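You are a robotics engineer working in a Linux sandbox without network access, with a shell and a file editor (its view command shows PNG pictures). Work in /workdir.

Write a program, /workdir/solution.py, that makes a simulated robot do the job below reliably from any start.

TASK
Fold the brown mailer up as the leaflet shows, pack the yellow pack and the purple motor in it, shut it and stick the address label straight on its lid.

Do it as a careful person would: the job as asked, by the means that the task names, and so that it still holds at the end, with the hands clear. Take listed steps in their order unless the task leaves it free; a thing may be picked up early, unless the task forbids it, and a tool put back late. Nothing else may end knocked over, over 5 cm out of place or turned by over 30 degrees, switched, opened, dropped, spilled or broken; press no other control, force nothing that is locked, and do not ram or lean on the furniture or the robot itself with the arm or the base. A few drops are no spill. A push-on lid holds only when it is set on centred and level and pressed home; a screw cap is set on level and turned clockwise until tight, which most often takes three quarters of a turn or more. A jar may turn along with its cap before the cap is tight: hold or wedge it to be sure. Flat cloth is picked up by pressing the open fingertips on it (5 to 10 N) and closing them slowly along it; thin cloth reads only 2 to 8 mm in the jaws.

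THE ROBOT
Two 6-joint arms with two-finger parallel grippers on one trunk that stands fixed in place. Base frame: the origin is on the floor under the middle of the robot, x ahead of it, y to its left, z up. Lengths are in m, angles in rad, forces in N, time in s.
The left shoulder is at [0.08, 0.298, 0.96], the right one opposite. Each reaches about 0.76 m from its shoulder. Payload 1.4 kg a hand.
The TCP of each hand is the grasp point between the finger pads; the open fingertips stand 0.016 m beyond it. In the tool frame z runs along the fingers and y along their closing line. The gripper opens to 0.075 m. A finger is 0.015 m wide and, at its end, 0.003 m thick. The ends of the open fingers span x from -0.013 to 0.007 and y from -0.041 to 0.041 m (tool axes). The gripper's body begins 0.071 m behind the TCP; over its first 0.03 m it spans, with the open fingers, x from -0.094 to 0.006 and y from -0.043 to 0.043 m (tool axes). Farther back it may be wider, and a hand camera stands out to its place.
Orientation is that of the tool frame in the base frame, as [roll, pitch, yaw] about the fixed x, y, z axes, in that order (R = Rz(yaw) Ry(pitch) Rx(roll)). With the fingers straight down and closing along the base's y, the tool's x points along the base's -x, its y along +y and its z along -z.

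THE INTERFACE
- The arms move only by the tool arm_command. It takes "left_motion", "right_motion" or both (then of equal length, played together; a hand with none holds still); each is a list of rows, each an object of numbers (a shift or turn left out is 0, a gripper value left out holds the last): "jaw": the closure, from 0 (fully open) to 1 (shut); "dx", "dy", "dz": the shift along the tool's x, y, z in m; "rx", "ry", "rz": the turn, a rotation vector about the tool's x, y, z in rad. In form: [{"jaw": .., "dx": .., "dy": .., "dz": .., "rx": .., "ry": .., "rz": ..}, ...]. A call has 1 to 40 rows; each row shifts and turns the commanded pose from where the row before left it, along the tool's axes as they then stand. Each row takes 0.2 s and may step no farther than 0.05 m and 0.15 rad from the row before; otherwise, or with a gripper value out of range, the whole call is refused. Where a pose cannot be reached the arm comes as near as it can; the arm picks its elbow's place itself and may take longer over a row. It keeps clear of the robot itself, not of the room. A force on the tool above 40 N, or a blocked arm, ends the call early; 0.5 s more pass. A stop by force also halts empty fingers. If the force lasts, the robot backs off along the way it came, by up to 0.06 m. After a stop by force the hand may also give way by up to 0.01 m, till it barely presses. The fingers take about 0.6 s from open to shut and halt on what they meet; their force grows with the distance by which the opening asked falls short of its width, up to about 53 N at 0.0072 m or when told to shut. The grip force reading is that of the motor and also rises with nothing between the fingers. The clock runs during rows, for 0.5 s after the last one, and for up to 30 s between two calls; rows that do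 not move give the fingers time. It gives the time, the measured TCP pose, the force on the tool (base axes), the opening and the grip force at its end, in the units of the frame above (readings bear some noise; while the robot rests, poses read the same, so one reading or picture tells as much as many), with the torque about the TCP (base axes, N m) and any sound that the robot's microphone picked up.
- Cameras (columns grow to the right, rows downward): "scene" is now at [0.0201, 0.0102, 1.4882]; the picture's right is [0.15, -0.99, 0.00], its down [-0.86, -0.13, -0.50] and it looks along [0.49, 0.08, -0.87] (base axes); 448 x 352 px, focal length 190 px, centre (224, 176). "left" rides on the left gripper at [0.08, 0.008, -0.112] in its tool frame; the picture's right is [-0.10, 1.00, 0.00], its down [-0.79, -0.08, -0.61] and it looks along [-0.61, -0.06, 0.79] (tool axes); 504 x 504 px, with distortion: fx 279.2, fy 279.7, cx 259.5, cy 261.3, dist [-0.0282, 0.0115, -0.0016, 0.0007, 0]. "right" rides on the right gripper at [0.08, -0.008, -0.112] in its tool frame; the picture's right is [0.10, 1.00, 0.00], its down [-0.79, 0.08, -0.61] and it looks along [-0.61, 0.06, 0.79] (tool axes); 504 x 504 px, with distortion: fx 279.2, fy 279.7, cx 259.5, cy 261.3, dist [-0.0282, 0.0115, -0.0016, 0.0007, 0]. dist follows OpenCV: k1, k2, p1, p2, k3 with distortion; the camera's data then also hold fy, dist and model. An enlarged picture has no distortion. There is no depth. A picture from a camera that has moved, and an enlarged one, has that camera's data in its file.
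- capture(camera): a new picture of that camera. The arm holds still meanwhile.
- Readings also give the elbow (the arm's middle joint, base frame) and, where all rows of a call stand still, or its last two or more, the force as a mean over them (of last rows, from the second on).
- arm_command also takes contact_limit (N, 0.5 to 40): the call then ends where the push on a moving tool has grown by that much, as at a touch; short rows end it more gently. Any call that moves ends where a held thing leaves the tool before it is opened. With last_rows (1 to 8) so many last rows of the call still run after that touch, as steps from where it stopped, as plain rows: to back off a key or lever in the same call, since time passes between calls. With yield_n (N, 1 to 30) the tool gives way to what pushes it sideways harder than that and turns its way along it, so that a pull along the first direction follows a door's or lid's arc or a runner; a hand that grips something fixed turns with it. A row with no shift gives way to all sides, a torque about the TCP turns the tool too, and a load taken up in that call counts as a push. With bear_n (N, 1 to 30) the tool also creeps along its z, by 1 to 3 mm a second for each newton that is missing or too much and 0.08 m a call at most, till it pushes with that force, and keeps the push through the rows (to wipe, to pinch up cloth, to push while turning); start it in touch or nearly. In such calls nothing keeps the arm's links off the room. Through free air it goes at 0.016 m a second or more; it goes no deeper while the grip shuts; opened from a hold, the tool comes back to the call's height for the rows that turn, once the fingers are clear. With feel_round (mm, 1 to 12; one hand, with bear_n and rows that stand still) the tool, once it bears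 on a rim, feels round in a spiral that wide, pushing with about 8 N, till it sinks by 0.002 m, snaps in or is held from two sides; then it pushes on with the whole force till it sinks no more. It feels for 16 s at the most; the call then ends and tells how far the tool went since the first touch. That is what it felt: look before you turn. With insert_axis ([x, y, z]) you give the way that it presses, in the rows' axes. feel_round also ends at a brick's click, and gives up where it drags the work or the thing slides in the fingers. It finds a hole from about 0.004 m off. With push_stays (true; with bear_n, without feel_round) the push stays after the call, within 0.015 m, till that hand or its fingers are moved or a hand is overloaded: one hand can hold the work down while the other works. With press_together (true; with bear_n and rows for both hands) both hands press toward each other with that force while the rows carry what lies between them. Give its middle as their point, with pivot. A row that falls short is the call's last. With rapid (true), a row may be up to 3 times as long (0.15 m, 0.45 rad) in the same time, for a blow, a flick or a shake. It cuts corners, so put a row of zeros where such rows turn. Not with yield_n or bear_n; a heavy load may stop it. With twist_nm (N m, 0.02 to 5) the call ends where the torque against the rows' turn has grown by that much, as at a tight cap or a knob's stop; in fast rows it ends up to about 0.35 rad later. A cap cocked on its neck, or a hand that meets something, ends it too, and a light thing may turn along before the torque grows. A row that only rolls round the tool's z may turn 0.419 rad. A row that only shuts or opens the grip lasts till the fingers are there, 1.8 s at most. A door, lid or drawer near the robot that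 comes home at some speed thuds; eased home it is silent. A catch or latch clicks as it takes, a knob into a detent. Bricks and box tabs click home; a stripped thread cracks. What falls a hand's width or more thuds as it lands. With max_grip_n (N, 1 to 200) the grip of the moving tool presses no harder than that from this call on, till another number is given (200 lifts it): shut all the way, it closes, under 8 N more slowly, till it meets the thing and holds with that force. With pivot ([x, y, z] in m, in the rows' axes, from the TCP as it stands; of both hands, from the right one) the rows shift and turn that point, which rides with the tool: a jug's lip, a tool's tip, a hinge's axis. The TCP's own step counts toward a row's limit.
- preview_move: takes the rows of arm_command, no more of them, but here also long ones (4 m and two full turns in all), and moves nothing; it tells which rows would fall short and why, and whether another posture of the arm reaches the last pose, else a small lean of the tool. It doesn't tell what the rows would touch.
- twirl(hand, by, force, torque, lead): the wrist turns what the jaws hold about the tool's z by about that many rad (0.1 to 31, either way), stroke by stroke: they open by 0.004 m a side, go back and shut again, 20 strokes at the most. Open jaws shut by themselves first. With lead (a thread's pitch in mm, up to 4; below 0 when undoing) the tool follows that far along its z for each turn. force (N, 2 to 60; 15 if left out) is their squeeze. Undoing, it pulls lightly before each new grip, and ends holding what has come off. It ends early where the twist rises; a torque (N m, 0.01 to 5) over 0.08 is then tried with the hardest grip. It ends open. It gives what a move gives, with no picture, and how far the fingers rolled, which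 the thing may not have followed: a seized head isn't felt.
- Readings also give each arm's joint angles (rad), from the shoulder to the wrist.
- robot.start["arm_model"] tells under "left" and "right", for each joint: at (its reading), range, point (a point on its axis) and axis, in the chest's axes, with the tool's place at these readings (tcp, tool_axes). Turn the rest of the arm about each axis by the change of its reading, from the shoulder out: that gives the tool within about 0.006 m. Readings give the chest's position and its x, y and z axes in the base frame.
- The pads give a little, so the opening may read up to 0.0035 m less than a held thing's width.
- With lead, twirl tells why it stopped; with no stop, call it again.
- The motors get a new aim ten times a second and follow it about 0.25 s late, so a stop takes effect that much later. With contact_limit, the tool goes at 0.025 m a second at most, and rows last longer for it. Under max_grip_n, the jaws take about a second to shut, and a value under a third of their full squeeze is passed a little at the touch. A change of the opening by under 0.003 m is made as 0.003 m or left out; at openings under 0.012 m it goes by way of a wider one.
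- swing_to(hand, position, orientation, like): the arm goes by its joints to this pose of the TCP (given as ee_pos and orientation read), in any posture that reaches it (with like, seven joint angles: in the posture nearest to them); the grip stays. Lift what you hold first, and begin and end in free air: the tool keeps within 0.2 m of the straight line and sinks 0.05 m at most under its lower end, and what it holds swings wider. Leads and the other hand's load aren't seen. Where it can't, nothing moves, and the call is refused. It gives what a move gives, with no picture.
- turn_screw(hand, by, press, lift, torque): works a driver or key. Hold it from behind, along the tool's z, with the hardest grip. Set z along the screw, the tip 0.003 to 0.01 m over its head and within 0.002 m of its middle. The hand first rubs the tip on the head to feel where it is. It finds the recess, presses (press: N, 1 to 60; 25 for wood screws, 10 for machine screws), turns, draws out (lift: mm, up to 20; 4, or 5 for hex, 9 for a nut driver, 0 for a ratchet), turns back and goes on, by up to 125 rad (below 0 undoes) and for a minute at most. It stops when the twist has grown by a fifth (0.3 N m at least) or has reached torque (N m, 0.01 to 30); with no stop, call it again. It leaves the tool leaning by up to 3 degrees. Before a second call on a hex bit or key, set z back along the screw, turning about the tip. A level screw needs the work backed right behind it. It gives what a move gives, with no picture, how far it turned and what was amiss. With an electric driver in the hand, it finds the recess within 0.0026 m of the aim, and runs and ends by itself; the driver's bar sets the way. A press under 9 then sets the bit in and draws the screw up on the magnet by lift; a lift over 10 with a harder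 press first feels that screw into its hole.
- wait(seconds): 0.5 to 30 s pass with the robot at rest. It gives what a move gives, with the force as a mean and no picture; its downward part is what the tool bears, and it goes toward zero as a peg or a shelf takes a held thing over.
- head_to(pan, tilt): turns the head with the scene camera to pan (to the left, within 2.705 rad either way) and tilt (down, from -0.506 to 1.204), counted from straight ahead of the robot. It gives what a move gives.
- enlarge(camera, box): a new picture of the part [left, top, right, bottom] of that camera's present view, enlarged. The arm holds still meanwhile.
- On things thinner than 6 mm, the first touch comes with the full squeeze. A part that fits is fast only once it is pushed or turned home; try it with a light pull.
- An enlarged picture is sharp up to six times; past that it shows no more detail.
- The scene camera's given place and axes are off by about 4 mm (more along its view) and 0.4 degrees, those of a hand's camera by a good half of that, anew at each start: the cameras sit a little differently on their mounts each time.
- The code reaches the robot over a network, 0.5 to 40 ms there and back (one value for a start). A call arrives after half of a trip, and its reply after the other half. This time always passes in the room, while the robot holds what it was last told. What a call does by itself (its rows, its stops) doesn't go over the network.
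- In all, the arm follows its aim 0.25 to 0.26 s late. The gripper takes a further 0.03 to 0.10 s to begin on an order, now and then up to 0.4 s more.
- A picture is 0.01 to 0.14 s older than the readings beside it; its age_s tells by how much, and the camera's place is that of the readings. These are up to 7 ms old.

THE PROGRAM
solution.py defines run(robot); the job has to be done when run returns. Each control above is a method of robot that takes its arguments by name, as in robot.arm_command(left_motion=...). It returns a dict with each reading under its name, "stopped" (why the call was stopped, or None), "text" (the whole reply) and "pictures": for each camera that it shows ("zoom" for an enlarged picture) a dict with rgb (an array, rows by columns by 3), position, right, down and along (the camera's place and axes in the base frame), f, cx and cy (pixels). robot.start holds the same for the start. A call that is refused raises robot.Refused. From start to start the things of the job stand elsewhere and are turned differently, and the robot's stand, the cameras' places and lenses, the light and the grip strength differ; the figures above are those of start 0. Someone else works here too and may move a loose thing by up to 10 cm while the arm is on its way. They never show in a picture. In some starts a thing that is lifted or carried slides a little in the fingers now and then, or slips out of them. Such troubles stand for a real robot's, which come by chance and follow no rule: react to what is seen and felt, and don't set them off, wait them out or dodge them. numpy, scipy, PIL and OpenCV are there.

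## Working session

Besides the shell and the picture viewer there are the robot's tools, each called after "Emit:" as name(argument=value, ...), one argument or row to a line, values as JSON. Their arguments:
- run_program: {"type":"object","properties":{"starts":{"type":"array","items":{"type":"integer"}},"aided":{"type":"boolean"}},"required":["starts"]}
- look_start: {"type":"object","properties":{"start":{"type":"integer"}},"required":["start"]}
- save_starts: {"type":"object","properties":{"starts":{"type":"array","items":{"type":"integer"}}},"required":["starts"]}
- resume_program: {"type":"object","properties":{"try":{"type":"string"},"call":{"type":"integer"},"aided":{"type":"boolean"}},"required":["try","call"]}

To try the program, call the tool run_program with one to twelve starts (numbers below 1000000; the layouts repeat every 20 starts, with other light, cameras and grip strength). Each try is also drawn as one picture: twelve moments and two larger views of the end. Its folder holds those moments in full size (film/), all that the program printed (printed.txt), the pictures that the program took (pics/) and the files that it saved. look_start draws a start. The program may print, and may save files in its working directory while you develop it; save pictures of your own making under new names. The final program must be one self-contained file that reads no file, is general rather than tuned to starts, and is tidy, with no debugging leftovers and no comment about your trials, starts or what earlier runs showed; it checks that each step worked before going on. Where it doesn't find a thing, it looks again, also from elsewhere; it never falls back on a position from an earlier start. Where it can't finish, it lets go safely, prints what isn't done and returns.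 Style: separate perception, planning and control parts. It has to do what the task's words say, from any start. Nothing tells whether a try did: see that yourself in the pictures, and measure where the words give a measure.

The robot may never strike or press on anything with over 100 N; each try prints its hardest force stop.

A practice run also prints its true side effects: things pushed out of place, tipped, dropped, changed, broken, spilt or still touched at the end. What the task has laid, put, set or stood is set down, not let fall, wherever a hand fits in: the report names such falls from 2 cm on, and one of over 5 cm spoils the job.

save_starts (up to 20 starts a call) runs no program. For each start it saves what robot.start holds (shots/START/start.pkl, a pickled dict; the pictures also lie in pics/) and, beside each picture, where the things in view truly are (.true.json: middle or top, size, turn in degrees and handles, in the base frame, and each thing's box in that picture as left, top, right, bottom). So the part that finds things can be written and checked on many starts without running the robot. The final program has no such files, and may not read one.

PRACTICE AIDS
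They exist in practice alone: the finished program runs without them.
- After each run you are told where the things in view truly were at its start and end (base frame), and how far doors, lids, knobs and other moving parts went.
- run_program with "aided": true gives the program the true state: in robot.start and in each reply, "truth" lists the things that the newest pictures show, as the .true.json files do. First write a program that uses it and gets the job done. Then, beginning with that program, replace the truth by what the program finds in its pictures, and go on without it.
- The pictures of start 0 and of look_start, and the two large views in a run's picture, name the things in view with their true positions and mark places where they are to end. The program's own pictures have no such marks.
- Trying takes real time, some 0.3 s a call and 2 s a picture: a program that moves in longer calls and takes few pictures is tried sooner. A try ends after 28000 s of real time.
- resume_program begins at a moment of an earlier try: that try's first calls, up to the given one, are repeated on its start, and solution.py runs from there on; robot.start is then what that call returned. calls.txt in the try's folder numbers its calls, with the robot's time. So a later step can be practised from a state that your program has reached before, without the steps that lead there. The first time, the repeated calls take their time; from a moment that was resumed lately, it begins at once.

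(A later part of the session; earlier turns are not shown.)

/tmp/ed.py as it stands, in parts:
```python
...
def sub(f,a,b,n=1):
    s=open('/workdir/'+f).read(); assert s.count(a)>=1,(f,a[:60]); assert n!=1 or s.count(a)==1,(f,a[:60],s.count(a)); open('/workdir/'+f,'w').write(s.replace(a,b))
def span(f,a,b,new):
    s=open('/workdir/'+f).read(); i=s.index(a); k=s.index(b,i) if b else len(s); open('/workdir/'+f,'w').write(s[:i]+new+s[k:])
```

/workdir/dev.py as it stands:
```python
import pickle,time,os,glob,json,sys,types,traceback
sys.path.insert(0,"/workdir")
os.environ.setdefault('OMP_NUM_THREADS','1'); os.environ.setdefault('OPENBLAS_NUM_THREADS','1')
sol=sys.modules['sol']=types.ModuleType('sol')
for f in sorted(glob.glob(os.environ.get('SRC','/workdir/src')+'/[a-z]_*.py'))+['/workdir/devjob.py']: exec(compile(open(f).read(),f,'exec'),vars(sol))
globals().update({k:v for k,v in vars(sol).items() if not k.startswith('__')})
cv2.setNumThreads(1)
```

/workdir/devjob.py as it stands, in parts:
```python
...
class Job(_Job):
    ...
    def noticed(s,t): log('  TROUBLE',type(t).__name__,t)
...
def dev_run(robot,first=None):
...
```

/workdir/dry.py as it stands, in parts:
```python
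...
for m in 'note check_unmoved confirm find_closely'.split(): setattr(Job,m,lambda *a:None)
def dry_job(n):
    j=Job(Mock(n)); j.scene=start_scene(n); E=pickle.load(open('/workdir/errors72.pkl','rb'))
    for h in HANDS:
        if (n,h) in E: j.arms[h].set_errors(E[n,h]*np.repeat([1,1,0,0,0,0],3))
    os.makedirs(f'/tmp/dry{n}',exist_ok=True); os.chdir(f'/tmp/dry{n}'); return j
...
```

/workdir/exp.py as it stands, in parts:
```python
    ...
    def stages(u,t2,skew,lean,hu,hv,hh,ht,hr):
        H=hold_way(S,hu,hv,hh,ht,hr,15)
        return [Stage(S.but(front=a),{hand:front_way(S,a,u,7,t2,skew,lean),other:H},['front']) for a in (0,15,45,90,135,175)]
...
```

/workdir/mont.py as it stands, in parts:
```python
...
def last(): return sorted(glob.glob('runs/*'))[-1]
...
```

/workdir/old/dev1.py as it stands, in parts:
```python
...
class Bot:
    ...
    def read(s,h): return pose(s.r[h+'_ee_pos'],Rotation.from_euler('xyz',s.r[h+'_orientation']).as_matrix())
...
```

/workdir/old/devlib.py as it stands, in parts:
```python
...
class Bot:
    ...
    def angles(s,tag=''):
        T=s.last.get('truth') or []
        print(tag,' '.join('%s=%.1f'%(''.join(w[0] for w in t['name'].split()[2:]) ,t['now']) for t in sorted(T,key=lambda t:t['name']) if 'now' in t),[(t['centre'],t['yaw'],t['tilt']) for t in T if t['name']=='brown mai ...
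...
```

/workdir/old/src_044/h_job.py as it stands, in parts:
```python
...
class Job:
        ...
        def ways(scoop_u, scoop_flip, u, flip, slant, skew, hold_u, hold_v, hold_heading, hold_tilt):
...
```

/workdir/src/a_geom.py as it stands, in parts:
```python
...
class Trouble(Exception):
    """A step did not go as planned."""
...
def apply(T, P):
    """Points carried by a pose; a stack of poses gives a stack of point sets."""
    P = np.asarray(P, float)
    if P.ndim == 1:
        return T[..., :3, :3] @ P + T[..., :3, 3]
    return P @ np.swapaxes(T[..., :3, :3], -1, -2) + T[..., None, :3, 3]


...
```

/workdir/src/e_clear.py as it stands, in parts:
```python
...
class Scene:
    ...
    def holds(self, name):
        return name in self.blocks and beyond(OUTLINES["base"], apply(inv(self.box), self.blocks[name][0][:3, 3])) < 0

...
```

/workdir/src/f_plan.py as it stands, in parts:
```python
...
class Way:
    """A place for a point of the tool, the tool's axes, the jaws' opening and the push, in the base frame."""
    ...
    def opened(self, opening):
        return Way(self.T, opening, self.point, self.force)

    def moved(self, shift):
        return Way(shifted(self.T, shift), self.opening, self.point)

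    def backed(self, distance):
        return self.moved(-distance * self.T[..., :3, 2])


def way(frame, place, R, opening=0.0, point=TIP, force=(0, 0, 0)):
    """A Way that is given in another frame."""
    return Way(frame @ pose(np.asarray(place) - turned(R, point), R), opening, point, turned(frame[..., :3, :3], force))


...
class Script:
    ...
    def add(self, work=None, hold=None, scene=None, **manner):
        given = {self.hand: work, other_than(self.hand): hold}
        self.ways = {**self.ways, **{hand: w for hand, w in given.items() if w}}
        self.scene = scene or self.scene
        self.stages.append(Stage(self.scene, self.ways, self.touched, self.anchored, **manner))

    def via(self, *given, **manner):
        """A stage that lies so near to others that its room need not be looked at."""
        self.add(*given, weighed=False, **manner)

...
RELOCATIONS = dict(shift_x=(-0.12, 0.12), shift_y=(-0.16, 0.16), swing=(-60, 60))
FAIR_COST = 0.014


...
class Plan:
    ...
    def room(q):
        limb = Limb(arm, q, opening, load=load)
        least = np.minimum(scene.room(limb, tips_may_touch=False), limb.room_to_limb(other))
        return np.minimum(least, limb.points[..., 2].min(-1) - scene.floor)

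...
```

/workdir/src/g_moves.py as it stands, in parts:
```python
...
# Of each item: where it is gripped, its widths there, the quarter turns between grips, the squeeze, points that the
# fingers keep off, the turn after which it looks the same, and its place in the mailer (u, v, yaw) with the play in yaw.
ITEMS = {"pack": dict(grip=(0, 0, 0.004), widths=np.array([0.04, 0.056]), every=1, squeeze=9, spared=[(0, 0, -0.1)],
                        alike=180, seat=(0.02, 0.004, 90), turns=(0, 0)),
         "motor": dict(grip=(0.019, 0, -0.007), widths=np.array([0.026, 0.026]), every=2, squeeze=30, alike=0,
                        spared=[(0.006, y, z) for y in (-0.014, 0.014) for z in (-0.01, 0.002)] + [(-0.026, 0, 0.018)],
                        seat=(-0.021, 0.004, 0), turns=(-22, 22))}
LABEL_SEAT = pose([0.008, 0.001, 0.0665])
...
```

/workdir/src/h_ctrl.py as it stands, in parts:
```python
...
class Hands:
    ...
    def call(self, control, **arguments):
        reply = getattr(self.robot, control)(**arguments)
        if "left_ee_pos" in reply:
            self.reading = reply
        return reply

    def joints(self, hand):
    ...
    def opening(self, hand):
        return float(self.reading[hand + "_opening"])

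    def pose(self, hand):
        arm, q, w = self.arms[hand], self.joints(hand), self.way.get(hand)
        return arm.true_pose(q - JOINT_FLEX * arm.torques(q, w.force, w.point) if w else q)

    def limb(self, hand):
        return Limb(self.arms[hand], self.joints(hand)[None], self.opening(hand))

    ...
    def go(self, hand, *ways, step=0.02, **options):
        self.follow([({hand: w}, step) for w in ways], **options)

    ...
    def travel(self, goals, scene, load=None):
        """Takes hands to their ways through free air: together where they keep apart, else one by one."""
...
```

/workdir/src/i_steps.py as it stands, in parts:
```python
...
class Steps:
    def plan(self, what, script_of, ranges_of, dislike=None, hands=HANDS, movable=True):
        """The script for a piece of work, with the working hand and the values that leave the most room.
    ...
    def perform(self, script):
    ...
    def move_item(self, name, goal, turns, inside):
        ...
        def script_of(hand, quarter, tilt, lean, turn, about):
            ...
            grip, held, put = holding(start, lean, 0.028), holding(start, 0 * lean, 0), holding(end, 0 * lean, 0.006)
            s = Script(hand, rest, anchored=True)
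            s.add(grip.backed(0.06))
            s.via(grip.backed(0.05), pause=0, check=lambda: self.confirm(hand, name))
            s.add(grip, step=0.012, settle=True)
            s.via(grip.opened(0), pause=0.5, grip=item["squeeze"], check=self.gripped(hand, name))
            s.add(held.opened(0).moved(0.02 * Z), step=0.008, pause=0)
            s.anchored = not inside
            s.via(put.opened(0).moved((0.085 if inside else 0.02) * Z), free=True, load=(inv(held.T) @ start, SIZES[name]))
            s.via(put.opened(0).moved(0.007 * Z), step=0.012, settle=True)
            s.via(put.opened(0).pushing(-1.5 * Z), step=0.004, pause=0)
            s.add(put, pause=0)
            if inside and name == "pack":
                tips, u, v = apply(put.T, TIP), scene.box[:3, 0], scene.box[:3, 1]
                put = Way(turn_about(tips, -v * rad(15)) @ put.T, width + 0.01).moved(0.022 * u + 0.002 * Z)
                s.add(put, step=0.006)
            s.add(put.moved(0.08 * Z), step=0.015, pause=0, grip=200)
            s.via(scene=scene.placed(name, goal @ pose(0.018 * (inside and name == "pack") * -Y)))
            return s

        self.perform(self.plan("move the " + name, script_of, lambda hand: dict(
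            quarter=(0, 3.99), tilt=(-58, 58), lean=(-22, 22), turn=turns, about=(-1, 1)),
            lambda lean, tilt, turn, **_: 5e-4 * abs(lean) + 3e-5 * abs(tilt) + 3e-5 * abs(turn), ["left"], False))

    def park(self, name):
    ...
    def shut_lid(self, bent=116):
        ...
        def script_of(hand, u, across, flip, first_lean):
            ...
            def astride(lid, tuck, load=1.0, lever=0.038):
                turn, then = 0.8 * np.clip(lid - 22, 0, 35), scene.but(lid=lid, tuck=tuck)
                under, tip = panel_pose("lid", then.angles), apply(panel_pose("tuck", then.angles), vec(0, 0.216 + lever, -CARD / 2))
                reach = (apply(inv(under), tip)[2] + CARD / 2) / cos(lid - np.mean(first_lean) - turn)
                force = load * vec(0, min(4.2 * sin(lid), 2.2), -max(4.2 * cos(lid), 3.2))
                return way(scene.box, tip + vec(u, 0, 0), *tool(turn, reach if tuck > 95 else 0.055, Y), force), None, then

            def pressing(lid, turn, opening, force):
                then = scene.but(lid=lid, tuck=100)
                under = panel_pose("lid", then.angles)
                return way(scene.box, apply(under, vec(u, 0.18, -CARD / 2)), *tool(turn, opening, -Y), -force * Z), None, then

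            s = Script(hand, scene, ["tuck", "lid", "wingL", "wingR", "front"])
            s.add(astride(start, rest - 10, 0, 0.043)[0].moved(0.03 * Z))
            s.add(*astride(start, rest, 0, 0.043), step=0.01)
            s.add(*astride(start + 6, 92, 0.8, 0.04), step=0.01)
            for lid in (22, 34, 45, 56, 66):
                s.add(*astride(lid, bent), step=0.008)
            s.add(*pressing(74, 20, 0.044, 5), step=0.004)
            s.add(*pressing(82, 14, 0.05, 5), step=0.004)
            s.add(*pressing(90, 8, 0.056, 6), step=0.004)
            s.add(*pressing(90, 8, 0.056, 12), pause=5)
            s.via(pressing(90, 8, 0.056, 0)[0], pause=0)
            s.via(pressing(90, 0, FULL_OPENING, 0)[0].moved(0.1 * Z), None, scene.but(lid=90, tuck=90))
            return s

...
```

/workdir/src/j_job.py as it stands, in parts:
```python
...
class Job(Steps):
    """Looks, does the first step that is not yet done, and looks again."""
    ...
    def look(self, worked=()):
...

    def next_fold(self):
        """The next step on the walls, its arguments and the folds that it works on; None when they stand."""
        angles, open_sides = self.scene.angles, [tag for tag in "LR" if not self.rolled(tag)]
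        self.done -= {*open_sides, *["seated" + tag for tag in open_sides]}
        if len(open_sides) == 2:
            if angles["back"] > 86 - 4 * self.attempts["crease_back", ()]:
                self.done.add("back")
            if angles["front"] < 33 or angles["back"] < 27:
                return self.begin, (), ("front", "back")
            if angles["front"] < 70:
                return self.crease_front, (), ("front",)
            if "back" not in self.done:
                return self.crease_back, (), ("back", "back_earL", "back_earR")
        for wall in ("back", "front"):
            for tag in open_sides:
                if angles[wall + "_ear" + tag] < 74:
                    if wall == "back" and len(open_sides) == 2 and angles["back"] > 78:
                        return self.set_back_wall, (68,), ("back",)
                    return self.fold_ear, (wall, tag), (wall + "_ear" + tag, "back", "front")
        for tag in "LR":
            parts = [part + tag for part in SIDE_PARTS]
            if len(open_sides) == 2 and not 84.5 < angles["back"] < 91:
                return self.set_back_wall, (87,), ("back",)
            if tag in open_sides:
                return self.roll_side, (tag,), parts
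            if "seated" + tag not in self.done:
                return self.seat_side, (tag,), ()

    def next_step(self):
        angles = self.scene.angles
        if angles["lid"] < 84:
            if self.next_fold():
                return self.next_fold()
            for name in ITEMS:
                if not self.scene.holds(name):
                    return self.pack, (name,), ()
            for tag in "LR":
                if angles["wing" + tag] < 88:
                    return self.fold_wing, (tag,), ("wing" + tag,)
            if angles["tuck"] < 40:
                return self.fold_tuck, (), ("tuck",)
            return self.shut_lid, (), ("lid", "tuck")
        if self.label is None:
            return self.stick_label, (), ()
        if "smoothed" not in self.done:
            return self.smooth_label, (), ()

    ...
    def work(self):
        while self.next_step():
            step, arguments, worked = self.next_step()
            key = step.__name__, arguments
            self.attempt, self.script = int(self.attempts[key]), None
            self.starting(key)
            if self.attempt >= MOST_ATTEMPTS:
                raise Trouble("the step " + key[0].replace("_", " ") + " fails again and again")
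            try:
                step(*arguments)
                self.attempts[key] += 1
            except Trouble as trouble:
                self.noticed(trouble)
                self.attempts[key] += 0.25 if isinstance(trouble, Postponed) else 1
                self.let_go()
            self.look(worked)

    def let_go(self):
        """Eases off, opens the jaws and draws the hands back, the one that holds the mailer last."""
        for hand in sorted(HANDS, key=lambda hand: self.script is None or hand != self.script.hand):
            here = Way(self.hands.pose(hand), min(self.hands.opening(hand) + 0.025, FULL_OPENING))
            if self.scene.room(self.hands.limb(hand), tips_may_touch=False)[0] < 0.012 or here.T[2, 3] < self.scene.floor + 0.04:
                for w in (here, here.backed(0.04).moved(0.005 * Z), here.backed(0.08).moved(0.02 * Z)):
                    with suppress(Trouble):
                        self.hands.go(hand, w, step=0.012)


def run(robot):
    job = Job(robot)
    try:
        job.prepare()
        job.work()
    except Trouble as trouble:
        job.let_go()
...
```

```bash
cd /workdir && cat src/d_see.py; cat ed.py zm.py vt.py; nproc; free -g
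```

```text
# ======================================================================================
# Perception: pictures
# ======================================================================================
class View:
    """A picture, the pose of its camera, and maps of what its pixels look like."""

    def __init__(self, picture):
        turn = np.column_stack([picture[axis] for axis in ("right", "down", "along")])
        self.T = pose(picture["position"], Rotation.from_matrix(turn).as_matrix())
        self.focal = np.array([picture["f"], picture.get("fy", picture["f"])])
        self.centre, self.distortion = np.array([picture["cx"], picture["cy"]]) - 0.5, picture.get("dist")
        self.rgb = cv2.GaussianBlur(picture["rgb"].astype(np.float32), (0, 0), 0.6)
        self.size = np.array(self.rgb.shape[1::-1])
        r, g, b = cv2.split(self.rgb)
        self.light = np.log(cv2.morphologyEx(r, cv2.MORPH_OPEN, np.ones((3, 3))) + 15)
        total = r + g + b + 30
        self.yellow = (1.5 * g - b - 0.5 * r > 0.11 * total) & (r > g)
        self.purple = (0.8 * r + 0.2 * b - g > 0.022 * total) & (b - g > 0.05 * total)
        self.white = (np.minimum(r, b) > 0.8 * self.rgb.max(-1)) & (g > 1.35 * np.median(g))
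        self.card = np.clip(8 * (2 * r - g - b) / total, -1, 1) * ~(self.yellow | self.purple)      # -1 on the board
        self.green = (self.card < -0.8) & (g > 1.04 * b)

    def pixels(self, P):
        P = apply(inv(self.T), P)
        x, y = np.moveaxis(P[..., :2] / np.maximum(P[..., 2:], 0.01), -1, 0)
        if self.distortion is not None:
            k1, k2, p1, p2, _ = self.distortion
            r = np.minimum(x * x + y * y, 4)
            gain = 1 + k1 * r + k2 * r * r + 2 * (p1 * y + p2 * x)
            x, y = x * gain + p2 * r, y * gain + p1 * r
        return np.stack([x, y], -1) * self.focal + self.centre

    def shows(self, pixels, margin=3):
        return ((pixels > margin) & (pixels < self.size - 1 - margin)).all(-1)

    def on_level(self, pixels, z):
        """Where the rays of these pixels meet a level plane."""
        ray = turned(self.T[:3, :3], vec(*np.moveaxis((pixels - self.centre) / self.focal, -1, 0), 1))
        return self.T[:3, 3] + ray * (z - self.T[2, 3]) / ray[..., 2:]


def paint(shape, polygons):
    """An image in which convex polygons are filled with their numbers, from one on."""
    image = np.zeros(shape, np.uint8)
    for number, corners in enumerate(polygons, 1):
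        cv2.fillConvexPoly(image, cv2.convexHull(np.int32(corners * 8)), number, cv2.LINE_8, 3)
    return image


def sample(image, pixels):
    flat = np.float32(pixels).reshape(-1, pixels.shape[-2], 2)
    return cv2.remap(image, flat, None, cv2.INTER_LINEAR, borderMode=cv2.BORDER_REPLICATE).reshape(pixels.shape[:-1])


# ======================================================================================
# Perception: the mailer's pose and fold angles
# ======================================================================================
FOLDS = list(HINGES)[1:]


def edge_samples(gap=0.008):
    """Points along the panels' edges: their panel, place and outward way, and whether the card is cut or creased there."""
    found = []
    for k, name in enumerate(HINGES):
        outline = OUTLINES[name]
        for a, b in zip(outline, np.roll(outline, -1, 0)):
            count, out = int(np.linalg.norm(b - a) / gap), unit([b[1] - a[1], a[0] - b[0]])
            for p in a + np.outer((np.arange(count) + 0.5) / max(count, 1), b - a):
                cut = all(beyond(OUTLINES[other], p) > 0.001 for other in HINGES if other != name)
                found.append((k, [*p, 0], [*out * np.sign(out @ (p - outline.mean(0))), 0], cut))
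    return map(np.array, zip(*found))


EDGE_PANEL, EDGE_POINT, EDGE_OUT, EDGE_CUT = edge_samples()
PANEL_CORNERS = {name: np.c_[outline, np.zeros(len(outline))] for name, outline in OUTLINES.items()}


class Outline:
    """How a view would show the mailer, for a stack of poses and of fold angles."""

    def __init__(self, view, box, angles):
        self.view, poses = view, {"base": box}
        for name, angle in zip(FOLDS, angles.T):
            poses[name] = poses[HINGES[name][0]] @ fold(name, angle)
        self.poses = list(poses.values())

    def _carried(self, shift):
        P = EDGE_POINT + shift
        return np.concatenate([apply(T, P[EDGE_PANEL == k]) for k, T in enumerate(self.poses)], 1)

    def trace(self):
        """Of each edge point: its pixel, the outward way there, half the width of the card's rim, and whether it shows."""
        view, P = self.view, self._carried(0)
        self.middle = view.pixels(P)
        along, out, up = (view.pixels(self._carried(shift * CARD / 2)) - self.middle for shift in (np.cross(Z, EDGE_OUT), EDGE_OUT, Z))
        across = along[..., ::-1] * (1, -1) / (np.linalg.norm(along, axis=-1, keepdims=True) + 1e-9)
        self.out = across * np.sign(dot(across, out))[..., None]
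        self.length, self.shown = np.linalg.norm(along, axis=-1) * 0.016 / CARD, view.shows(self.middle)
        near = np.zeros(P.shape[:2])
        for k, (name, T) in enumerate(zip(HINGES, self.poses)):
            into = inv(T)
            eye, Q = apply(into, view.T[:3, 3])[:, None], apply(into, P)
            near[:, EDGE_PANEL == k] = np.sign(eye[..., 2])
            behind = np.nonzero((Q[..., 2] * np.sign(eye[..., 2]) < -0.001) & self.shown)
            eye, Q = eye[behind[0], 0], Q[behind]
            self.shown[behind] = beyond(OUTLINES[name], Q + (eye - Q) * Q[:, 2:] / (Q - eye)[:, 2:]) > 0.001
        self.face = near * dot(up, self.out)
        return self

    def evidence(self, offset=0.0):
        """How much the picture looks like the card's edge at an offset from each point: against the board, and at all."""
        def fall(image, at, span):
            ends = [sample(image, self.middle + (offset + at + step)[..., None] * self.out) for step in (-span, span)]
            return ends[0] - ends[1], np.minimum(ends[0], -ends[1])

        view, rim = self.view, np.abs(self.face)
        on_board = np.clip(2 * fall(view.card, rim, 3)[1], 0, 1) * np.maximum(fall(view.card, rim, 1.2)[0], 0) / 2
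        down, up = fall(view.light, self.face, 1.2)[0], -fall(view.light, rim, 1.2)[0]
        step = np.maximum(np.maximum(down, 0) + np.maximum(up, 0) - 0.04, 0)
        return on_board * self.shown, step / (step + 0.2) * self.shown

    def covered(self):
        """For each candidate: the card that it covers, less the board, and how well its panels part light from shade."""
        view, found = self.view, []
        corners = [apply(T, PANEL_CORNERS[name]) for name, T in zip(HINGES, self.poses)]
        depth = np.array([np.linalg.norm(P.mean(1) - view.T[:3, 3], axis=1) for P in corners]).T
        card, light = (cv2.resize(image, None, fx=0.5, fy=0.5, interpolation=cv2.INTER_AREA) for image in (view.card, view.light))
        on_card = np.flatnonzero(card > 0.5)
        light = light.take(on_card) - light.take(on_card).mean()
        for polygons, order in zip(zip(*[view.pixels(P) / 2 - 0.25 for P in corners]), np.argsort(-depth)):
            drawn = paint(card.shape, [polygons[k] for k in order])
            panel = drawn.take(on_card)
            found.append(cv2.mean(card, drawn)[0] * cv2.countNonZero(drawn) + 0.5 * (np.bincount(panel, light) ** 2 / (np.bincount(panel) + 20)).sum())
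        return 4 * np.array(found)

    def score(self):
        """Adds the edges that each candidate meets; those that fall on one another count as one."""
        on_board, at_all = self.trace().evidence()
        weight, crowd = self.length * self.shown * np.where(EDGE_CUT, 1, 0.3), []
        for cells, w in zip(np.int32(np.clip(self.middle, 0, self.view.size - 1) / 2), weight):
            image = np.zeros(self.view.size // 2, np.float32)
            np.add.at(image, tuple(cells.T), w.astype(np.float32))
            crowd.append(cv2.GaussianBlur(image, (7, 7), 1.5)[tuple(cells.T)] * 1.8)
        return self.covered() + 4 * dot(weight / np.maximum(crowd, 1), 0.5 * on_board + at_all - 0.35 * EDGE_CUT)


def fit_edges(view, placed, spread, reaches):
    """Values, each about as small as its spread, at which the edges of the placed mailer meet those in the picture.

    Also gives how far, in pixels, each edge point that shows against the board is left off."""
    x, steps = np.zeros(len(spread)), np.vstack([0 * spread, np.diag(spread * 1e-3)])
    for reach in reaches:
        outline, offsets = Outline(view, *placed(x[None])).trace(), np.arange(-reach, reach + 0.1, 0.5)[:, None]
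        on_board, at_all = outline.evidence(offsets)
        strength = on_board + 0.5 * at_all * EDGE_CUT * (reach < 6)
        peak = np.clip((strength * np.exp(-0.7 * (offsets / reach) ** 2)).argmax(0), 1, len(offsets) - 2)
        every = np.arange(len(peak))
        a, b, c = (strength[peak + k, every] for k in (-1, 0, 1))
        off = offsets[peak, 0] + 0.25 * (c - a) / (2 * b - a - c + 1e-6) * (b >= np.maximum(a, c))
        trust = np.where((b > 0.2) & (b >= np.maximum(a, c)), b * b, 0)
        moved = view.pixels(Outline(view, *placed(x + steps))._carried(0))
        slope, change = dot(moved[1:] - moved[0], outline.out).T * 1e3, np.zeros(len(x))
        for scale in (1, 0.5, 0.25, 0.25):
            weight = trust / (1 + ((off - slope @ change) / (scale * reach)) ** 2) / (0.6 * reach) ** 2
            change = np.linalg.solve(slope.T * weight @ slope + np.eye(len(x)), slope.T * weight @ off - x / spread)
        x = x + change * spread
    return x, np.where((on_board[peak, every] > 0.3) & (trust > 0), off - slope @ change, np.nan)


# The mailer's state: the place of its back crease (x, y), its yaw, how far its base is tipped, and its fold angles.
STATE = ["x", "y", "yaw", "tip"] + FOLDS
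SIDE_PARTS = ("outer", "top", "inner")
SIDE_SHAPES = [(0, 0, 0), (25, 0, 5), (45, 10, 10), (48, 35, 20), (51, 52, 62), (70, 60, 70), (90, 70, 108), (90, 90, 90)]


def state_of(scene):
    tip = np.degrees(np.arcsin(-scene.box[2, 1]))
    return np.r_[apply(scene.box, BACK_CREASE)[:2], np.degrees(yaw_of(scene.box)), tip, [scene.angles[name] for name in FOLDS]]


def mailer_at(states, floor):
    x, y, yaw, tip = states.T[:4]
    return pose(vec(x, y, floor), rot(vec(0, 0, rad(yaw))) @ rot(vec(-rad(tip), 0, 0))) @ pose(-BACK_CREASE), states[:, 4:]


def mailer_mask(view, scene, names=HINGES):
    return paint(view.card.shape, [view.pixels(apply(scene.panel(name), PANEL_CORNERS[name])) for name in names]) > 0


def centred(view, scene, turns):
    """The state of the mailer, turned by the best of these angles, with its middle on that of the card in the picture."""
    def middle(image):
        return view.on_level(np.argwhere(image[::3, ::3])[:, ::-1] * 3, scene.floor)[:, :2].mean(0)

    if (view.card > 0.8).sum() < 1000:
        raise Trouble("the mailer is not in sight")
    states = state_of(scene) + np.outer(turns, np.eye(len(STATE))[2])
    for _ in range(2):
        poses = Outline(view, *mailer_at(states, scene.floor)).poses
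        shapes = zip(*[view.pixels(apply(T, PANEL_CORNERS[name])) for name, T in zip(HINGES, poses)])
        states[:, :2] += middle(view.card > 0.8) - np.array([middle(paint(view.card.shape, shape)) for shape in shapes])
    return states[np.argmax(Outline(view, *mailer_at(states, scene.floor)).covered())]


def fit_blank(view, placed, spread, reach):
    """As fit_edges for the flat blank, which has to show well."""
    x, off = fit_edges(view, lambda x: (placed(x), np.zeros((len(x), len(FOLDS)))), spread, np.r_[np.geomspace(reach, 2, 7).round(), 2])
    if np.isfinite(off).sum() < 45 or np.nanmedian(np.abs(off)) > 0.4:
        raise Trouble("the flat mailer does not show well")
    return x


def follow_mailer(view, scene, doubt):
    """The scene as the picture shows it. The doubt tells, for each part of the state, how far off it may well be."""
    expected, doubt = state_of(scene), np.array([doubt[name] for name in STATE])
    loose = [name for name, d in zip(STATE, doubt) if d > 2]

    def merit(states, score=Outline.score):
        return score(Outline(view, *mailer_at(states, scene.floor))) - 150 * np.log1p(((states - expected) / doubt) ** 2).sum(1)

    def best(state, names, values, score=Outline.score):
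        states = np.tile(state, (len(values) + 1, 1))
        states[1:, [STATE.index(name) for name in names]] = np.reshape(values, (len(values), -1))
        return states[np.argmax(merit(states, score))]

    def placed(state, size):
        for k in 2 * (0, 1, 2):
            state = best(state, [STATE[k]], state[k] + np.arange(-7, 8) * size * (0.02, 0.02, 7)[k], Outline.covered)
        return state

    def folded(state):
        if "tip" in loose:
            state = best(state, ("tip", "back"), [(tip, back) for back in range(0, 61, 3) for tip in (0, back)])
        for name in sorted(set(loose) & set(FOLDS), key=STATE.index):
            if "outer" in name:
                state = best(state, [part + name[-1] for part in SIDE_PARTS], SIDE_SHAPES)
            near = state[STATE.index(name)] + np.arange(-20, 21, 4)
            state = best(state, [name], near if name[:-1] in SIDE_PARTS else np.arange(-20, 125, 3 if name in ("back", "lid") else 5))
        return state

    def refined(state, reaches=(5, 3, 2)):
        spread = np.minimum(doubt, np.r_[0.005, 0.005, 3, 3, [4] * len(FOLDS)])
        return state + fit_edges(view, lambda x: mailer_at(state + x, scene.floor), spread, reaches)[0]

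    found = [refined(state) for state in (expected, placed(expected, 0.2), placed(centred(view, scene, np.arange(-40, 41, 10)), 0.2))]
    state = found[np.argmax(merit(np.array(found)))]
    for _ in range(2):
        state = folded(state)
        found += [refined(state), refined(placed(state, 0.15))]
        state = found[-2 + np.argmax(merit(np.array(found[-2:])))]
    box, angles = mailer_at(refined(found[np.argmax(merit(np.array(found)))], (3, 2))[None], scene.floor)
    return scene.but(box[0], **dict(zip(FOLDS, angles[0])))


# ======================================================================================
# Perception: the board, the goods and the label
# ======================================================================================
def block(low, high):
    return np.array(np.meshgrid(*zip(low, high))).reshape(3, -1).T


SIZES = {"pack": np.array([0.056, 0.04, 0.026]), "motor": np.array([0.072, 0.066, 0.036]), "feeder": np.array([0.12, 0.142, 0.076])}
MOTOR_BODY = np.array([(0.023 * cos(a) - 0.013, 0.023 * sin(a), z) for a in range(0, 360, 20) for z in (-0.018, 0.002)])
MOTOR_PLUG = block((0.01, -0.013, -0.012), (0.028, 0.013, 0))
LABEL = block((-0.03, -0.04, 0), (0.03, 0.04, 0))
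LABEL_ON_FEEDER = pose([0, -0.031, 0.037])
FEEDER_BODY = block((-0.06, -0.016, -0.075), (0.06, 0.102, 0))


def blobs(mask, least):
    """The pixels of each patch of a mask that is large enough, the largest first."""
    _, numbers, stats, _ = cv2.connectedComponentsWithStats(np.uint8(mask))
    return [np.argwhere(numbers == k)[:, ::-1] for k in np.argsort(-stats[:, 4]) if k and stats[k, 4] >= least]


def closed(mask, size):
    return cv2.morphologyEx(np.uint8(mask), cv2.MORPH_CLOSE, cv2.getStructuringElement(cv2.MORPH_ELLIPSE, (int(size) | 1,) * 2)) > 0


def find_board(view, z):
    """The corners of the green board, or None."""
    found = blobs(cv2.morphologyEx(np.uint8(view.green), cv2.MORPH_OPEN, np.ones((5, 5))), 2000)
    if not found:
        return None
    P = view.on_level(np.vstack([pixels for pixels in found if len(pixels) > 0.2 * len(found[0])]), z)
    return np.c_[cv2.boxPoints(cv2.minAreaRect(np.float32(P[:, :2]))), [z] * 4]


def fit_shape(view, parts, middle, yaws):
    """The level pose at which the parts of a thing, each corners and a map of the pixels that speak for them, fit best,
    and how well (up to 1). The search starts with the first part at this middle."""
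    def poses(values):
        return pose(vec(*values.T[:2], middle[2]), rot(vec(0, 0, rad(values[:, 2])))) @ pose(-parts[0][0].mean(0))

    def tally(T):
        masks = [(paint(image.shape, [view.pixels(apply(T, corners))]), image) for corners, image in parts]
        return np.sum([np.array([cv2.mean(image, mask)[0], 1]) * cv2.countNonZero(mask) for mask, image in masks], 0)

    def best(values):
        score = np.array([tally(T)[0] for T in poses(values)])
        return values[np.argmax(score)]

    found = best(np.array([(*middle[:2], yaw) for yaw in yaws]))
    for step in np.vstack([np.diag([0.002, 0.002, 5]) * size for size in (1, 0.5, 0.25, 0.15)]):
        found = best(found + np.outer([0, -1, 1, -2, 2, -3, 3], step))
    T = poses(found[None])[0]
    score, area = tally(T)
    return T, score / max(area, 1)


def find_item(view, name, scene):
    """The pose of the pack or the motor on the board or in the mailer, or None."""
    per_metre = view.focal[0] / (view.T[2, 3] - scene.floor)
    colour = (view.yellow if name == "pack" else view.purple) & view.bench & ~view.hidden
    pixels = np.argwhere(colour)[:, ::-1]
    _, _, _, densest = cv2.minMaxLoc(cv2.blur(np.float32(colour), (int(0.04 * per_metre),) * 2))
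    places = view.on_level(np.vstack([densest, pixels]), scene.floor)
    pixels = pixels[np.linalg.norm(places[1:] - places[0], axis=1) < 0.06]
    if len(pixels) < ((0.02 if name == "pack" else 0.009) * per_metre) ** 2:
        return None
    corners = block(-SIZES[name] / 2, SIZES[name] / 2) if name == "pack" else MOTOR_BODY
    middle = view.on_level((pixels.min(0) + pixels.max(0)) / 2, scene.floor + (SIZES[name][2] - CARD) / 2 + corners[:, 2].mean())
    middle = middle + CARD * Z * (scene.off_mailer(middle[None])[0] < 0)
    before = [part for part, T in scene.raised.items() if apply(inv(T), middle)[2] * apply(inv(T), view.T[:3, 3])[2] < 0]
    against = np.float32(np.abs(view.card) > 0.7) * ~mailer_mask(view, scene, before)
    body = paint(colour.shape, [pixels]) > 0
    parts = [(corners, np.where(body, 1, -against))]
    if name == "motor":
        parts.append((MOTOR_PLUG, np.where(view.white & ~body, 1, -against)))
    T, fit = fit_shape(view, parts, middle, range(0, 360, 10))
    return T if fit > 0.3 else None


def find_label(view, z, over, on_feeder=True):
    """The pose of the label, which lies at this height over an area, or None."""
    per_metre = view.focal[0] / (view.T[2, 3] - z)
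    white = closed(view.white, 0.012 * per_metre)
    parts = [(LABEL, np.float32(2 * white - 1))]
    if on_feeder:
        parts.append((FEEDER_BODY, np.float32(np.where(view.green, -0.3, 0.3) * ~white)))
    middles = [view.on_level(pixels.mean(0), z) for pixels in blobs(white, (0.035 * per_metre) ** 2)]
    found = [fit_shape(view, parts, middle, range(0, 360, 15)) for middle in middles if beyond(over[:, :2], middle) < 0.02]
    T, fit = max(found, key=lambda pair: pair[1], default=(None, 0))
    return T if fit > 0.2 else None
import re
def sub(f,a,b,n=1):
    s=open('/workdir/'+f).read(); assert s.count(a)>=1,(f,a[:60]); assert n!=1 or s.count(a)==1,(f,a[:60],s.count(a)); open('/workdir/'+f,'w').write(s.replace(a,b))
def span(f,a,b,new):
    s=open('/workdir/'+f).read(); i=s.index(a); k=s.index(b,i) if b else len(s); open('/workdir/'+f,'w').write(s[:i]+new+s[k:])
import sys,pickle,cv2,numpy as np
def tile(ims,cols,out='v/a.png'):
    ims=list(ims)
    while len(ims)%cols: ims.append(np.zeros_like(ims[0]))
    cv2.imwrite(out,np.vstack([np.hstack(ims[i:i+cols]) for i in range(0,len(ims),cols)]))
if __name__=='__main__':
    ims=[]
    for a in sys.argv[1:]:
        r,k=a.split('/'); import glob
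        p=pickle.load(open(glob.glob(f'runs/{r}*/z_{k}.pkl')[0],'rb'))[0]; im=p['rgb'][...,::-1].copy(); cv2.putText(im,a,(4,14),0,.5,(0,0,255)); ims.append(im)
    tile(ims,3)
exec(open('/workdir/dev.py').read())
from zm import tile
def draw(view,box,angles,k=2,res=None):
    o=Outline(view,box[None],np.array([[angles.get(n,0) for n in FOLDS]],float)).trace(); im=cv2.resize(np.uint8(view.rgb[...,::-1]),None,fx=k,fy=k,interpolation=cv2.INTER_CUBIC)
    for i in np.flatnonzero(o.shown[0]):
        p=(o.middle[0,i]+abs(o.face[0,i])*o.out[0,i]+.5)*k-.5; cv2.circle(im,tuple(np.int32(p*16).tolist()),16,(255,0,255) if EDGE_CUT[i] else (255,255,0),-1,cv2.LINE_AA,4)
    return im
def zp(a):
    r,k=a.split('/'); return pickle.load(open(glob.glob(f'/workdir/runs/{r}*/z_{k}.pkl')[0],'rb'))
2
               total        used        free      shared  buff/cache   available
Mem:               3           0           3           0           0           3
Swap:              0           0           0
```

```bash
cd /workdir && python3 - <<'E'
from ed import *
sub('dry.py',"def dry_job(n):","for m in 'caught arrived gripped'.split(): setattr(Job,m,lambda *a:(lambda:None))\ndef dry_job(n):")
E
cat > solution.py <<'E'
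exec(open('/workdir/dev.py').read())
def run(robot): dev_run(robot)
E
(time python3 dry.py 3 > /tmp/d3.txt 2>&1 &) ; time python3 dry.py 17 > /tmp/d17.txt 2>&1; cut -c1-230 /tmp/d3.txt | sed 's/plan \(.*\) \(left\|right\) .* room/plan \1 \2 room/' | grep -v '^  look'
```

```text
real	2m16.729s
user	2m13.688s
sys	0m1.401s
```

```bash
cd /workdir && cat > lg.sh <<'E'
#!/bin/bash
# short view of a log
sed -E 's/plan (.*) (left|right) .* room/plan \1 \2 room/' "$@" | cut -c1-200
E
chmod +x lg.sh; sleep 20; ./lg.sh /tmp/d3.txt | grep -v '^  look' | awk '/^STEP/{printf "\n%s",$0;next}{printf " |%s",$0}' | cut -c1-250; echo; ./lg.sh /tmp/d17.txt | tail -22
```

```text
STEP begin try 0 call 0 t=0 |  plan raise the front wall left room 16 cost 4 6s 
STEP crease_front try 0 call 14 t=38 |  plan fold the front wall left room 16 cost 8 5s 
STEP crease_back try 0 call 20 t=67 |  plan fold the back wall right room 16 cost 41 8s 
STEP set_back_wall 68 try 0 call 26 t=105 |  plan set the back wall's lean left room 19 cost 10 3s 
STEP fold_ear back L try 0 call 35 t=123 |  plan fold the back_earL left room -0 cost 30 7s  |  plan fold the back_earL left room 13 cost 8 9s ELSEWHERE 442 19 -81.8 fro |  plan move the mailer left room 19 cost 1 2s  |  TROUBLE Postponed 
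STEP fold_ear back L try 0 call 42 t=136 |  plan fold the back_earL left room 14 cost 8 5s 
STEP fold_ear back R try 0 call 51 t=155 |  plan fold the back_earR right room 14 cost 9 8s 
STEP fold_ear front L try 0 call 60 t=176 |  plan fold the front_earL left room 16 cost 6 4s 
STEP fold_ear front R try 0 call 69 t=195 |  plan fold the front_earR right room 17 cost 6 4s 
STEP set_back_wall 87 try 0 call 78 t=215 |  plan set the back wall's lean left room 19 cost 11 4s 
STEP roll_side L try 0 call 87 t=234 |  plan roll the side wall left room 11 cost 7 7s 
STEP seat_side L try 0 call 112 t=272 |  plan seat the side wall left room 18 cost 2 0s 
STEP roll_side R try 0 call 118 t=284 |  plan roll the side wall right room -12 cost 313 5s  |  plan roll the side wall right room 11 cost 8 10s ELSEWHERE 479 124 -84.2 fr |  plan move the mailer left room 19 cost 2 2s  |  TROUBLE Postponed 
STEP roll_side R try 0 call 125 t=300 |  plan roll the side wall right room 11 cost 8 9s 
STEP seat_side R try 0 call 150 t=338 |  plan seat the side wall right room 18 cost 4 0s 
STEP pack pack try 0 call 156 t=351 |  plan move the mailer left room 19 cost 3 4s  |  TROUBLE Postponed 
STEP pack pack try 0 call 163 t=364 |  plan move the pack left room 3 cost 17 2s 
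STEP pack motor try 0 call 176 t=386 |  plan move the motor left room 2 cost 43 1s 
STEP fold_wing L try 0 call 189 t=411 |  plan fold the wingL left room 18 cost 2 3s 
STEP fold_wing R try 0 call 198 t=436 |  plan fold the wingR right room 13 cost 8 6s 
STEP fold_tuck try 0 call 207 t=461 |  plan fold the tuck flap left room 6 cost 8 3s  |  plan fold the tuck flap left room 16 cost 1 6s ELSEWHERE 489 -13 -98.1 fr |  plan move the mailer right room 19 cost 1 3s  |  TROUBLE Postponed 
STEP fold_tuck try 0 call 214 t=474 |  plan fold the tuck flap left room 16 cost 1 4s 
STEP shut_lid try 0 call 222 t=497 |  plan shut the lid right room 17 cost 10 5s 
STEP stick_label try 0 call 228 t=519 |  plan stick the label on right room 14 cost 22 3s 
STEP smooth_label try 0 call 243 t=552 |  plan press the label on right room 18 cost 2 1s  |DONE 579.8999999999997 154.888147623

    raise NoRoom("no free route for the " + " and ".join(goals) + " hand")
sol.NoRoom: no free route for the left hand

During handling of the above exception, another exception occurred:

Traceback (most recent call last):
  File "/workdir/dry.py", line 35, in <module>
    try: j.work(); print('DONE',j.hands.reading['t'],time.process_time())
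         ~~~~~~^^
  File "/workdir/src/j_job.py", line 228, in work
    step(*arguments)
    ~~~~^^^^^^^^^^^^
  File "/workdir/src/i_steps.py", line 519, in pack
    self.park(name)
    ~~~~~~~~~^^^^^^
  File "/workdir/src/i_steps.py", line 506, in park
    self.move_item(name, pose(P[np.argmin(np.maximum(short, 0).sum(0) - 0.02 * P[:, 1])], HANDY_PLACE[:3, :3]), (-70, 70), False)
    ~~~~~~~~~~~~~~^^^^^^^^^^^^^^^^^^^^^^^^^^^^^^^^^^^^^^^^^^^^^^^^^^^^^^^^^^^^^^^^^^^^^^^^^^^^^^^^^^^^^^^^^^^^^^^^^^^^^^^^^^^^^^^
  File "/workdir/src/i_steps.py", line 458, in move_item
    start, rest = scene.blocks[name][0], scene.placed(name, None)
                  ~~~~~~~~~~~~^^^^^^
KeyError: 'motor'
```

```bash
cd /workdir && ./lg.sh /tmp/d17.txt | grep -v '^  look' | awk '/^STEP/{printf "\n%s",$0;next}{printf " |%s",$0}' | cut -c1-250 | head -40; grep look /tmp/d17.txt | tail -1; ls runs | tail -30 | tr '\n' ' '; ls runs/071*
```

```text
STEP begin try 0 call 0 t=0 |  plan raise the front wall right room 9 cost 16 4s 
STEP crease_front try 0 call 14 t=38 |  plan fold the front wall right room 14 cost 32 4s 
STEP crease_back try 0 call 20 t=67 |  plan fold the back wall right room -32 cost 2000 4s  |  plan fold the back wall left room 4 cost 94 8s ELSEWHERE 470 -28 -23.3 fr |  plan move the mailer right room 19 cost 10 2s  |  TROUBLE Postponed 
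STEP crease_back try 0 call 27 t=79 |  plan fold the back wall left room 1 cost 87 8s 
STEP set_back_wall 68 try 0 call 35 t=123 |  plan set the back wall's lean left room 19 cost 15 4s 
STEP fold_ear back L try 0 call 44 t=144 |  plan fold the back_earL left room 9 cost 16 6s 
STEP fold_ear back R try 0 call 53 t=167 |  plan fold the back_earR right room -5 cost 151 5s  |  plan fold the back_earR right room 9 cost 15 12s ELSEWHERE 489 -9 -59.5 fro |  plan move the mailer right room 19 cost 6 3s  |  TROUBLE Postponed 
STEP fold_ear back R try 0 call 60 t=178 |  plan fold the back_earR right room 9 cost 13 6s 
STEP fold_ear front L try 0 call 69 t=200 |  plan fold the front_earL left room 15 cost 9 5s 
STEP fold_ear front R try 0 call 78 t=223 |  plan fold the front_earR right room 17 cost 7 5s 
STEP set_back_wall 87 try 0 call 87 t=243 |  plan set the back wall's lean left room 19 cost 12 5s 
STEP roll_side L try 0 call 96 t=261 |  plan roll the side wall left room 3 cost 38 8s  |  plan roll the side wall left room 11 cost 7 11s ELSEWHERE 513 -22 -99.7 fr |  plan move the mailer right room 18 cost 3 3s  |  TROUBLE Postponed 
STEP roll_side L try 0 call 103 t=274 |  plan roll the side wall left room 11 cost 7 6s 
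STEP seat_side L try 0 call 128 t=312 |  plan seat the side wall left room 17 cost 2 0s 
STEP roll_side R try 0 call 134 t=323 |  plan roll the side wall right room 9 cost 17 7s 
STEP seat_side R try 0 call 159 t=361 |  plan seat the side wall right room 18 cost 2 0s 
STEP pack pack try 0 call 165 t=373 |  plan move the mailer right room 19 cost 2 3s  |  TROUBLE Postponed 
STEP pack pack try 0 call 172 t=385 |  plan move the pack left room -592 cost 573679 1s  |  plan move the pack left room 17 cost 2 1s 
STEP pack pack try 1 call 185 t=404 |  plan move the pack left room 3 cost 17 2s 
STEP pack motor try 0 call 198 t=427 |  plan move the motor left room 1 cost 49 2s  |Traceback (most recent call last): |  File "/workdir/src/i_steps.py", line 517, in pack |    self.move_item(name, self.scene.box @ pose([u, v, (CARD + SIZES[name][2]
  look 472 20 -90.0 front=88 back=87 feL=87 beL=87 outerL=90 topL=90 innerL=90 feR=87 beR=87 outerR=90 topR=90 innerR=90 packIN 38 4 90 motor 427 308 130 feeder 499 -375 -90
055_start3 056_start3 057_start3 058_start3 059_start3 059_start9 060_start3 061_start3 062_start3 063_start3 064_start3 065_start3 066_start3 067_start3 068_start3 069_start3 070_start3 071_start3 072_start0 072_start10 072_start12 072_start14 072_start16 072_start17 072_start19 072_start2 072_start4 072_start5 072_start6 072_start9 c_296_right.pkl
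c_298_right.pkl
c_300_right.pkl
c_302_right.pkl
c_304_right.pkl
calls.txt
film
film.png
mark_3_728.80.pkl
mark_3_764.60.pkl
mark_3_808.50.pkl
mark_3_846.10.pkl
pics
printed.txt
solution.py
track.pkl
z_274.pkl
z_281.pkl
z_282.pkl
z_306.pkl
z_325.pkl
z_327.pkl
```

```bash
cd /workdir && python3 - <<'E'
from ed import *
sub('src/i_steps.py',"s.via(put.opened(0).moved((0.085 if inside else 0.02) * Z), free=True","s.add(put.opened(0).moved((0.085 if inside else 0.02) * Z), free=True")
sub('src/i_steps.py','''        self.perform(self.plan("move the " + name, script_of, lambda hand: dict(
            quarter=(0, 3.99), tilt=(-58, 58), lean=(-22, 22), turn=turns, about=(-1, 1)),
            lambda lean, tilt, turn, **_: 5e-4 * abs(lean) + 3e-5 * abs(tilt) + 3e-5 * abs(turn), ["left"], False))
''','''        script = self.plan("move the " + name, script_of, lambda hand: dict(
            quarter=(0, 3.99), tilt=(-58, 58), lean=(-22, 22), turn=turns, about=(-1, 1)),
            lambda lean, tilt, turn, **_: 5e-4 * abs(lean) + 3e-5 * abs(tilt) + 3e-5 * abs(turn), ["left"], False)
        try:
            self.perform(script)
        except Trouble:
            if self.hands.holds_something(script.hand):
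                grip, _, lifted = (stage.ways[script.hand] for stage in script.stages[2:5])
                self.hands.travel({script.hand: lifted}, rest, script.stages[5].load)
                self.hands.go(script.hand, lifted.moved(-0.02 * Z), grip, step=0.005)
            raise
''')
sub('src/h_ctrl.py','''        reply = getattr(self.robot, control)(**arguments)
''','''        try:
            reply = getattr(self.robot, control)(**arguments)
        except self.robot.Refused as refusal:
            raise Trouble(str(refusal)) from refusal
''')
sub('src/h_ctrl.py','''    def pose(self, hand):
        arm, q, w''','''    def holds_something(self, hand):
        return self.opening(hand) > self.way[hand].opening + 0.012

    def pose(self, hand):
        arm, q, w''')
sub('src/f_plan.py','FAIR_COST = 0.014\n','')
sub('src/i_steps.py','''            s.add(astride(start, rest - 10, 0, 0.043)[0].moved(0.03 * Z))
            s.add(*astride(start, rest, 0, 0.043), step=0.01)
            s.add(*astride(start + 6, 92, 0.8, 0.04), step=0.01)
            for lid in (22, 34, 45, 56, 66):
                s.add(*astride(lid, bent), step=0.008)
''','''            if start < 60:
                s.add(astride(start, rest - 10, 0, 0.043)[0].moved(0.03 * Z))
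                s.add(*astride(start, rest, 0, 0.043), step=0.01)
                s.add(*astride(min(start + 6, 48), 92, 0.8, 0.04), step=0.01)
                for lid in (22, 34, 45, 56, 66):
                    s.add(*astride(max(lid, min(start + 6, 48)), bent), step=0.008)
            else:
                s.add(pressing(start - 20, 20, 0.044, 0)[0])
''')
sub('src/j_job.py','''            for name in ITEMS:
                if not self.scene.holds(name):
''','''            for name in ITEMS:
                if not self.packed(name):
''')
sub('src/j_job.py','''    def next_fold(self):''','''    def packed(self, name):
        """Whether an item lies in the mailer, so near its place that the other one and the lid's wings fit in."""
        if not self.scene.holds(name):
            return False
        low, high = ITEMS[name]["span"] + 0.003 * max(self.attempts["pack", (name,)] - 1, 0) * np.array([-1, 1])
        return self.scene.angles["wingL"] > 45 or low < apply(inv(self.scene.box), self.scene.blocks[name][0][:3, 3])[0] < high

    def next_fold(self):''')
sub('src/g_moves.py','seat=(0.02, 0.004, 90), turns=(0, 0))','seat=(0.02, 0.004, 90), turns=(0, 0), span=(0.026, 0.044))')
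sub('src/g_moves.py','seat=(-0.021, 0.004, 0), turns=(-22, 22))','seat=(-0.021, 0.004, 0), turns=(-22, 22), span=(-0.031, -0.008))')
sub('src/g_moves.py','# fingers keep off, the turn after which it looks the same, and its place in the mailer (u, v, yaw) with the play in yaw.','# fingers keep off, the turn after which it looks the same, where it is set down in the mailer (u, v, yaw), the play in\n# that yaw, and the span of u in which it may end.')
span('src/j_job.py','            self.look(worked)\n\n    def let_go','\n\ndef run(robot)','''            try:
                self.look(worked)
            except Trouble as trouble:
                self.noticed(trouble)
                self.let_go()
                self.look(FOLDS)

    def let_go(self):
        """Eases off, opens the jaws and draws the hands back, the one that holds the mailer last."""
        for hand in sorted(HANDS, key=lambda hand: self.script is None or hand != self.script.hand):
            here = Way(self.hands.pose(hand), min(self.hands.opening(hand) + 0.025, FULL_OPENING))
            near = self.scene.room(self.hands.limb(hand), tips_may_touch=False)[0] < 0.012 or here.T[2, 3] < self.scene.floor + 0.04
            for w in (here, here.backed(0.04).moved(0.005 * Z), here.backed(0.08).moved(0.02 * Z))[:3 if near else 1]:
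                with suppress(Trouble):
                    self.hands.go(hand, w, step=0.012)
            with suppress(Trouble):
                self.hands.go(hand, self.hands.way[hand], max_grip_n=200)
''')
E
cat > solution.py <<'E'
exec(open('/workdir/dev.py').read())
Job.stop=staticmethod(lambda j,key: j.attempt>=3 or j.hands.reading['t']>1100)
def run(robot): dev_run(robot)
E
```

```text
(no output)
```

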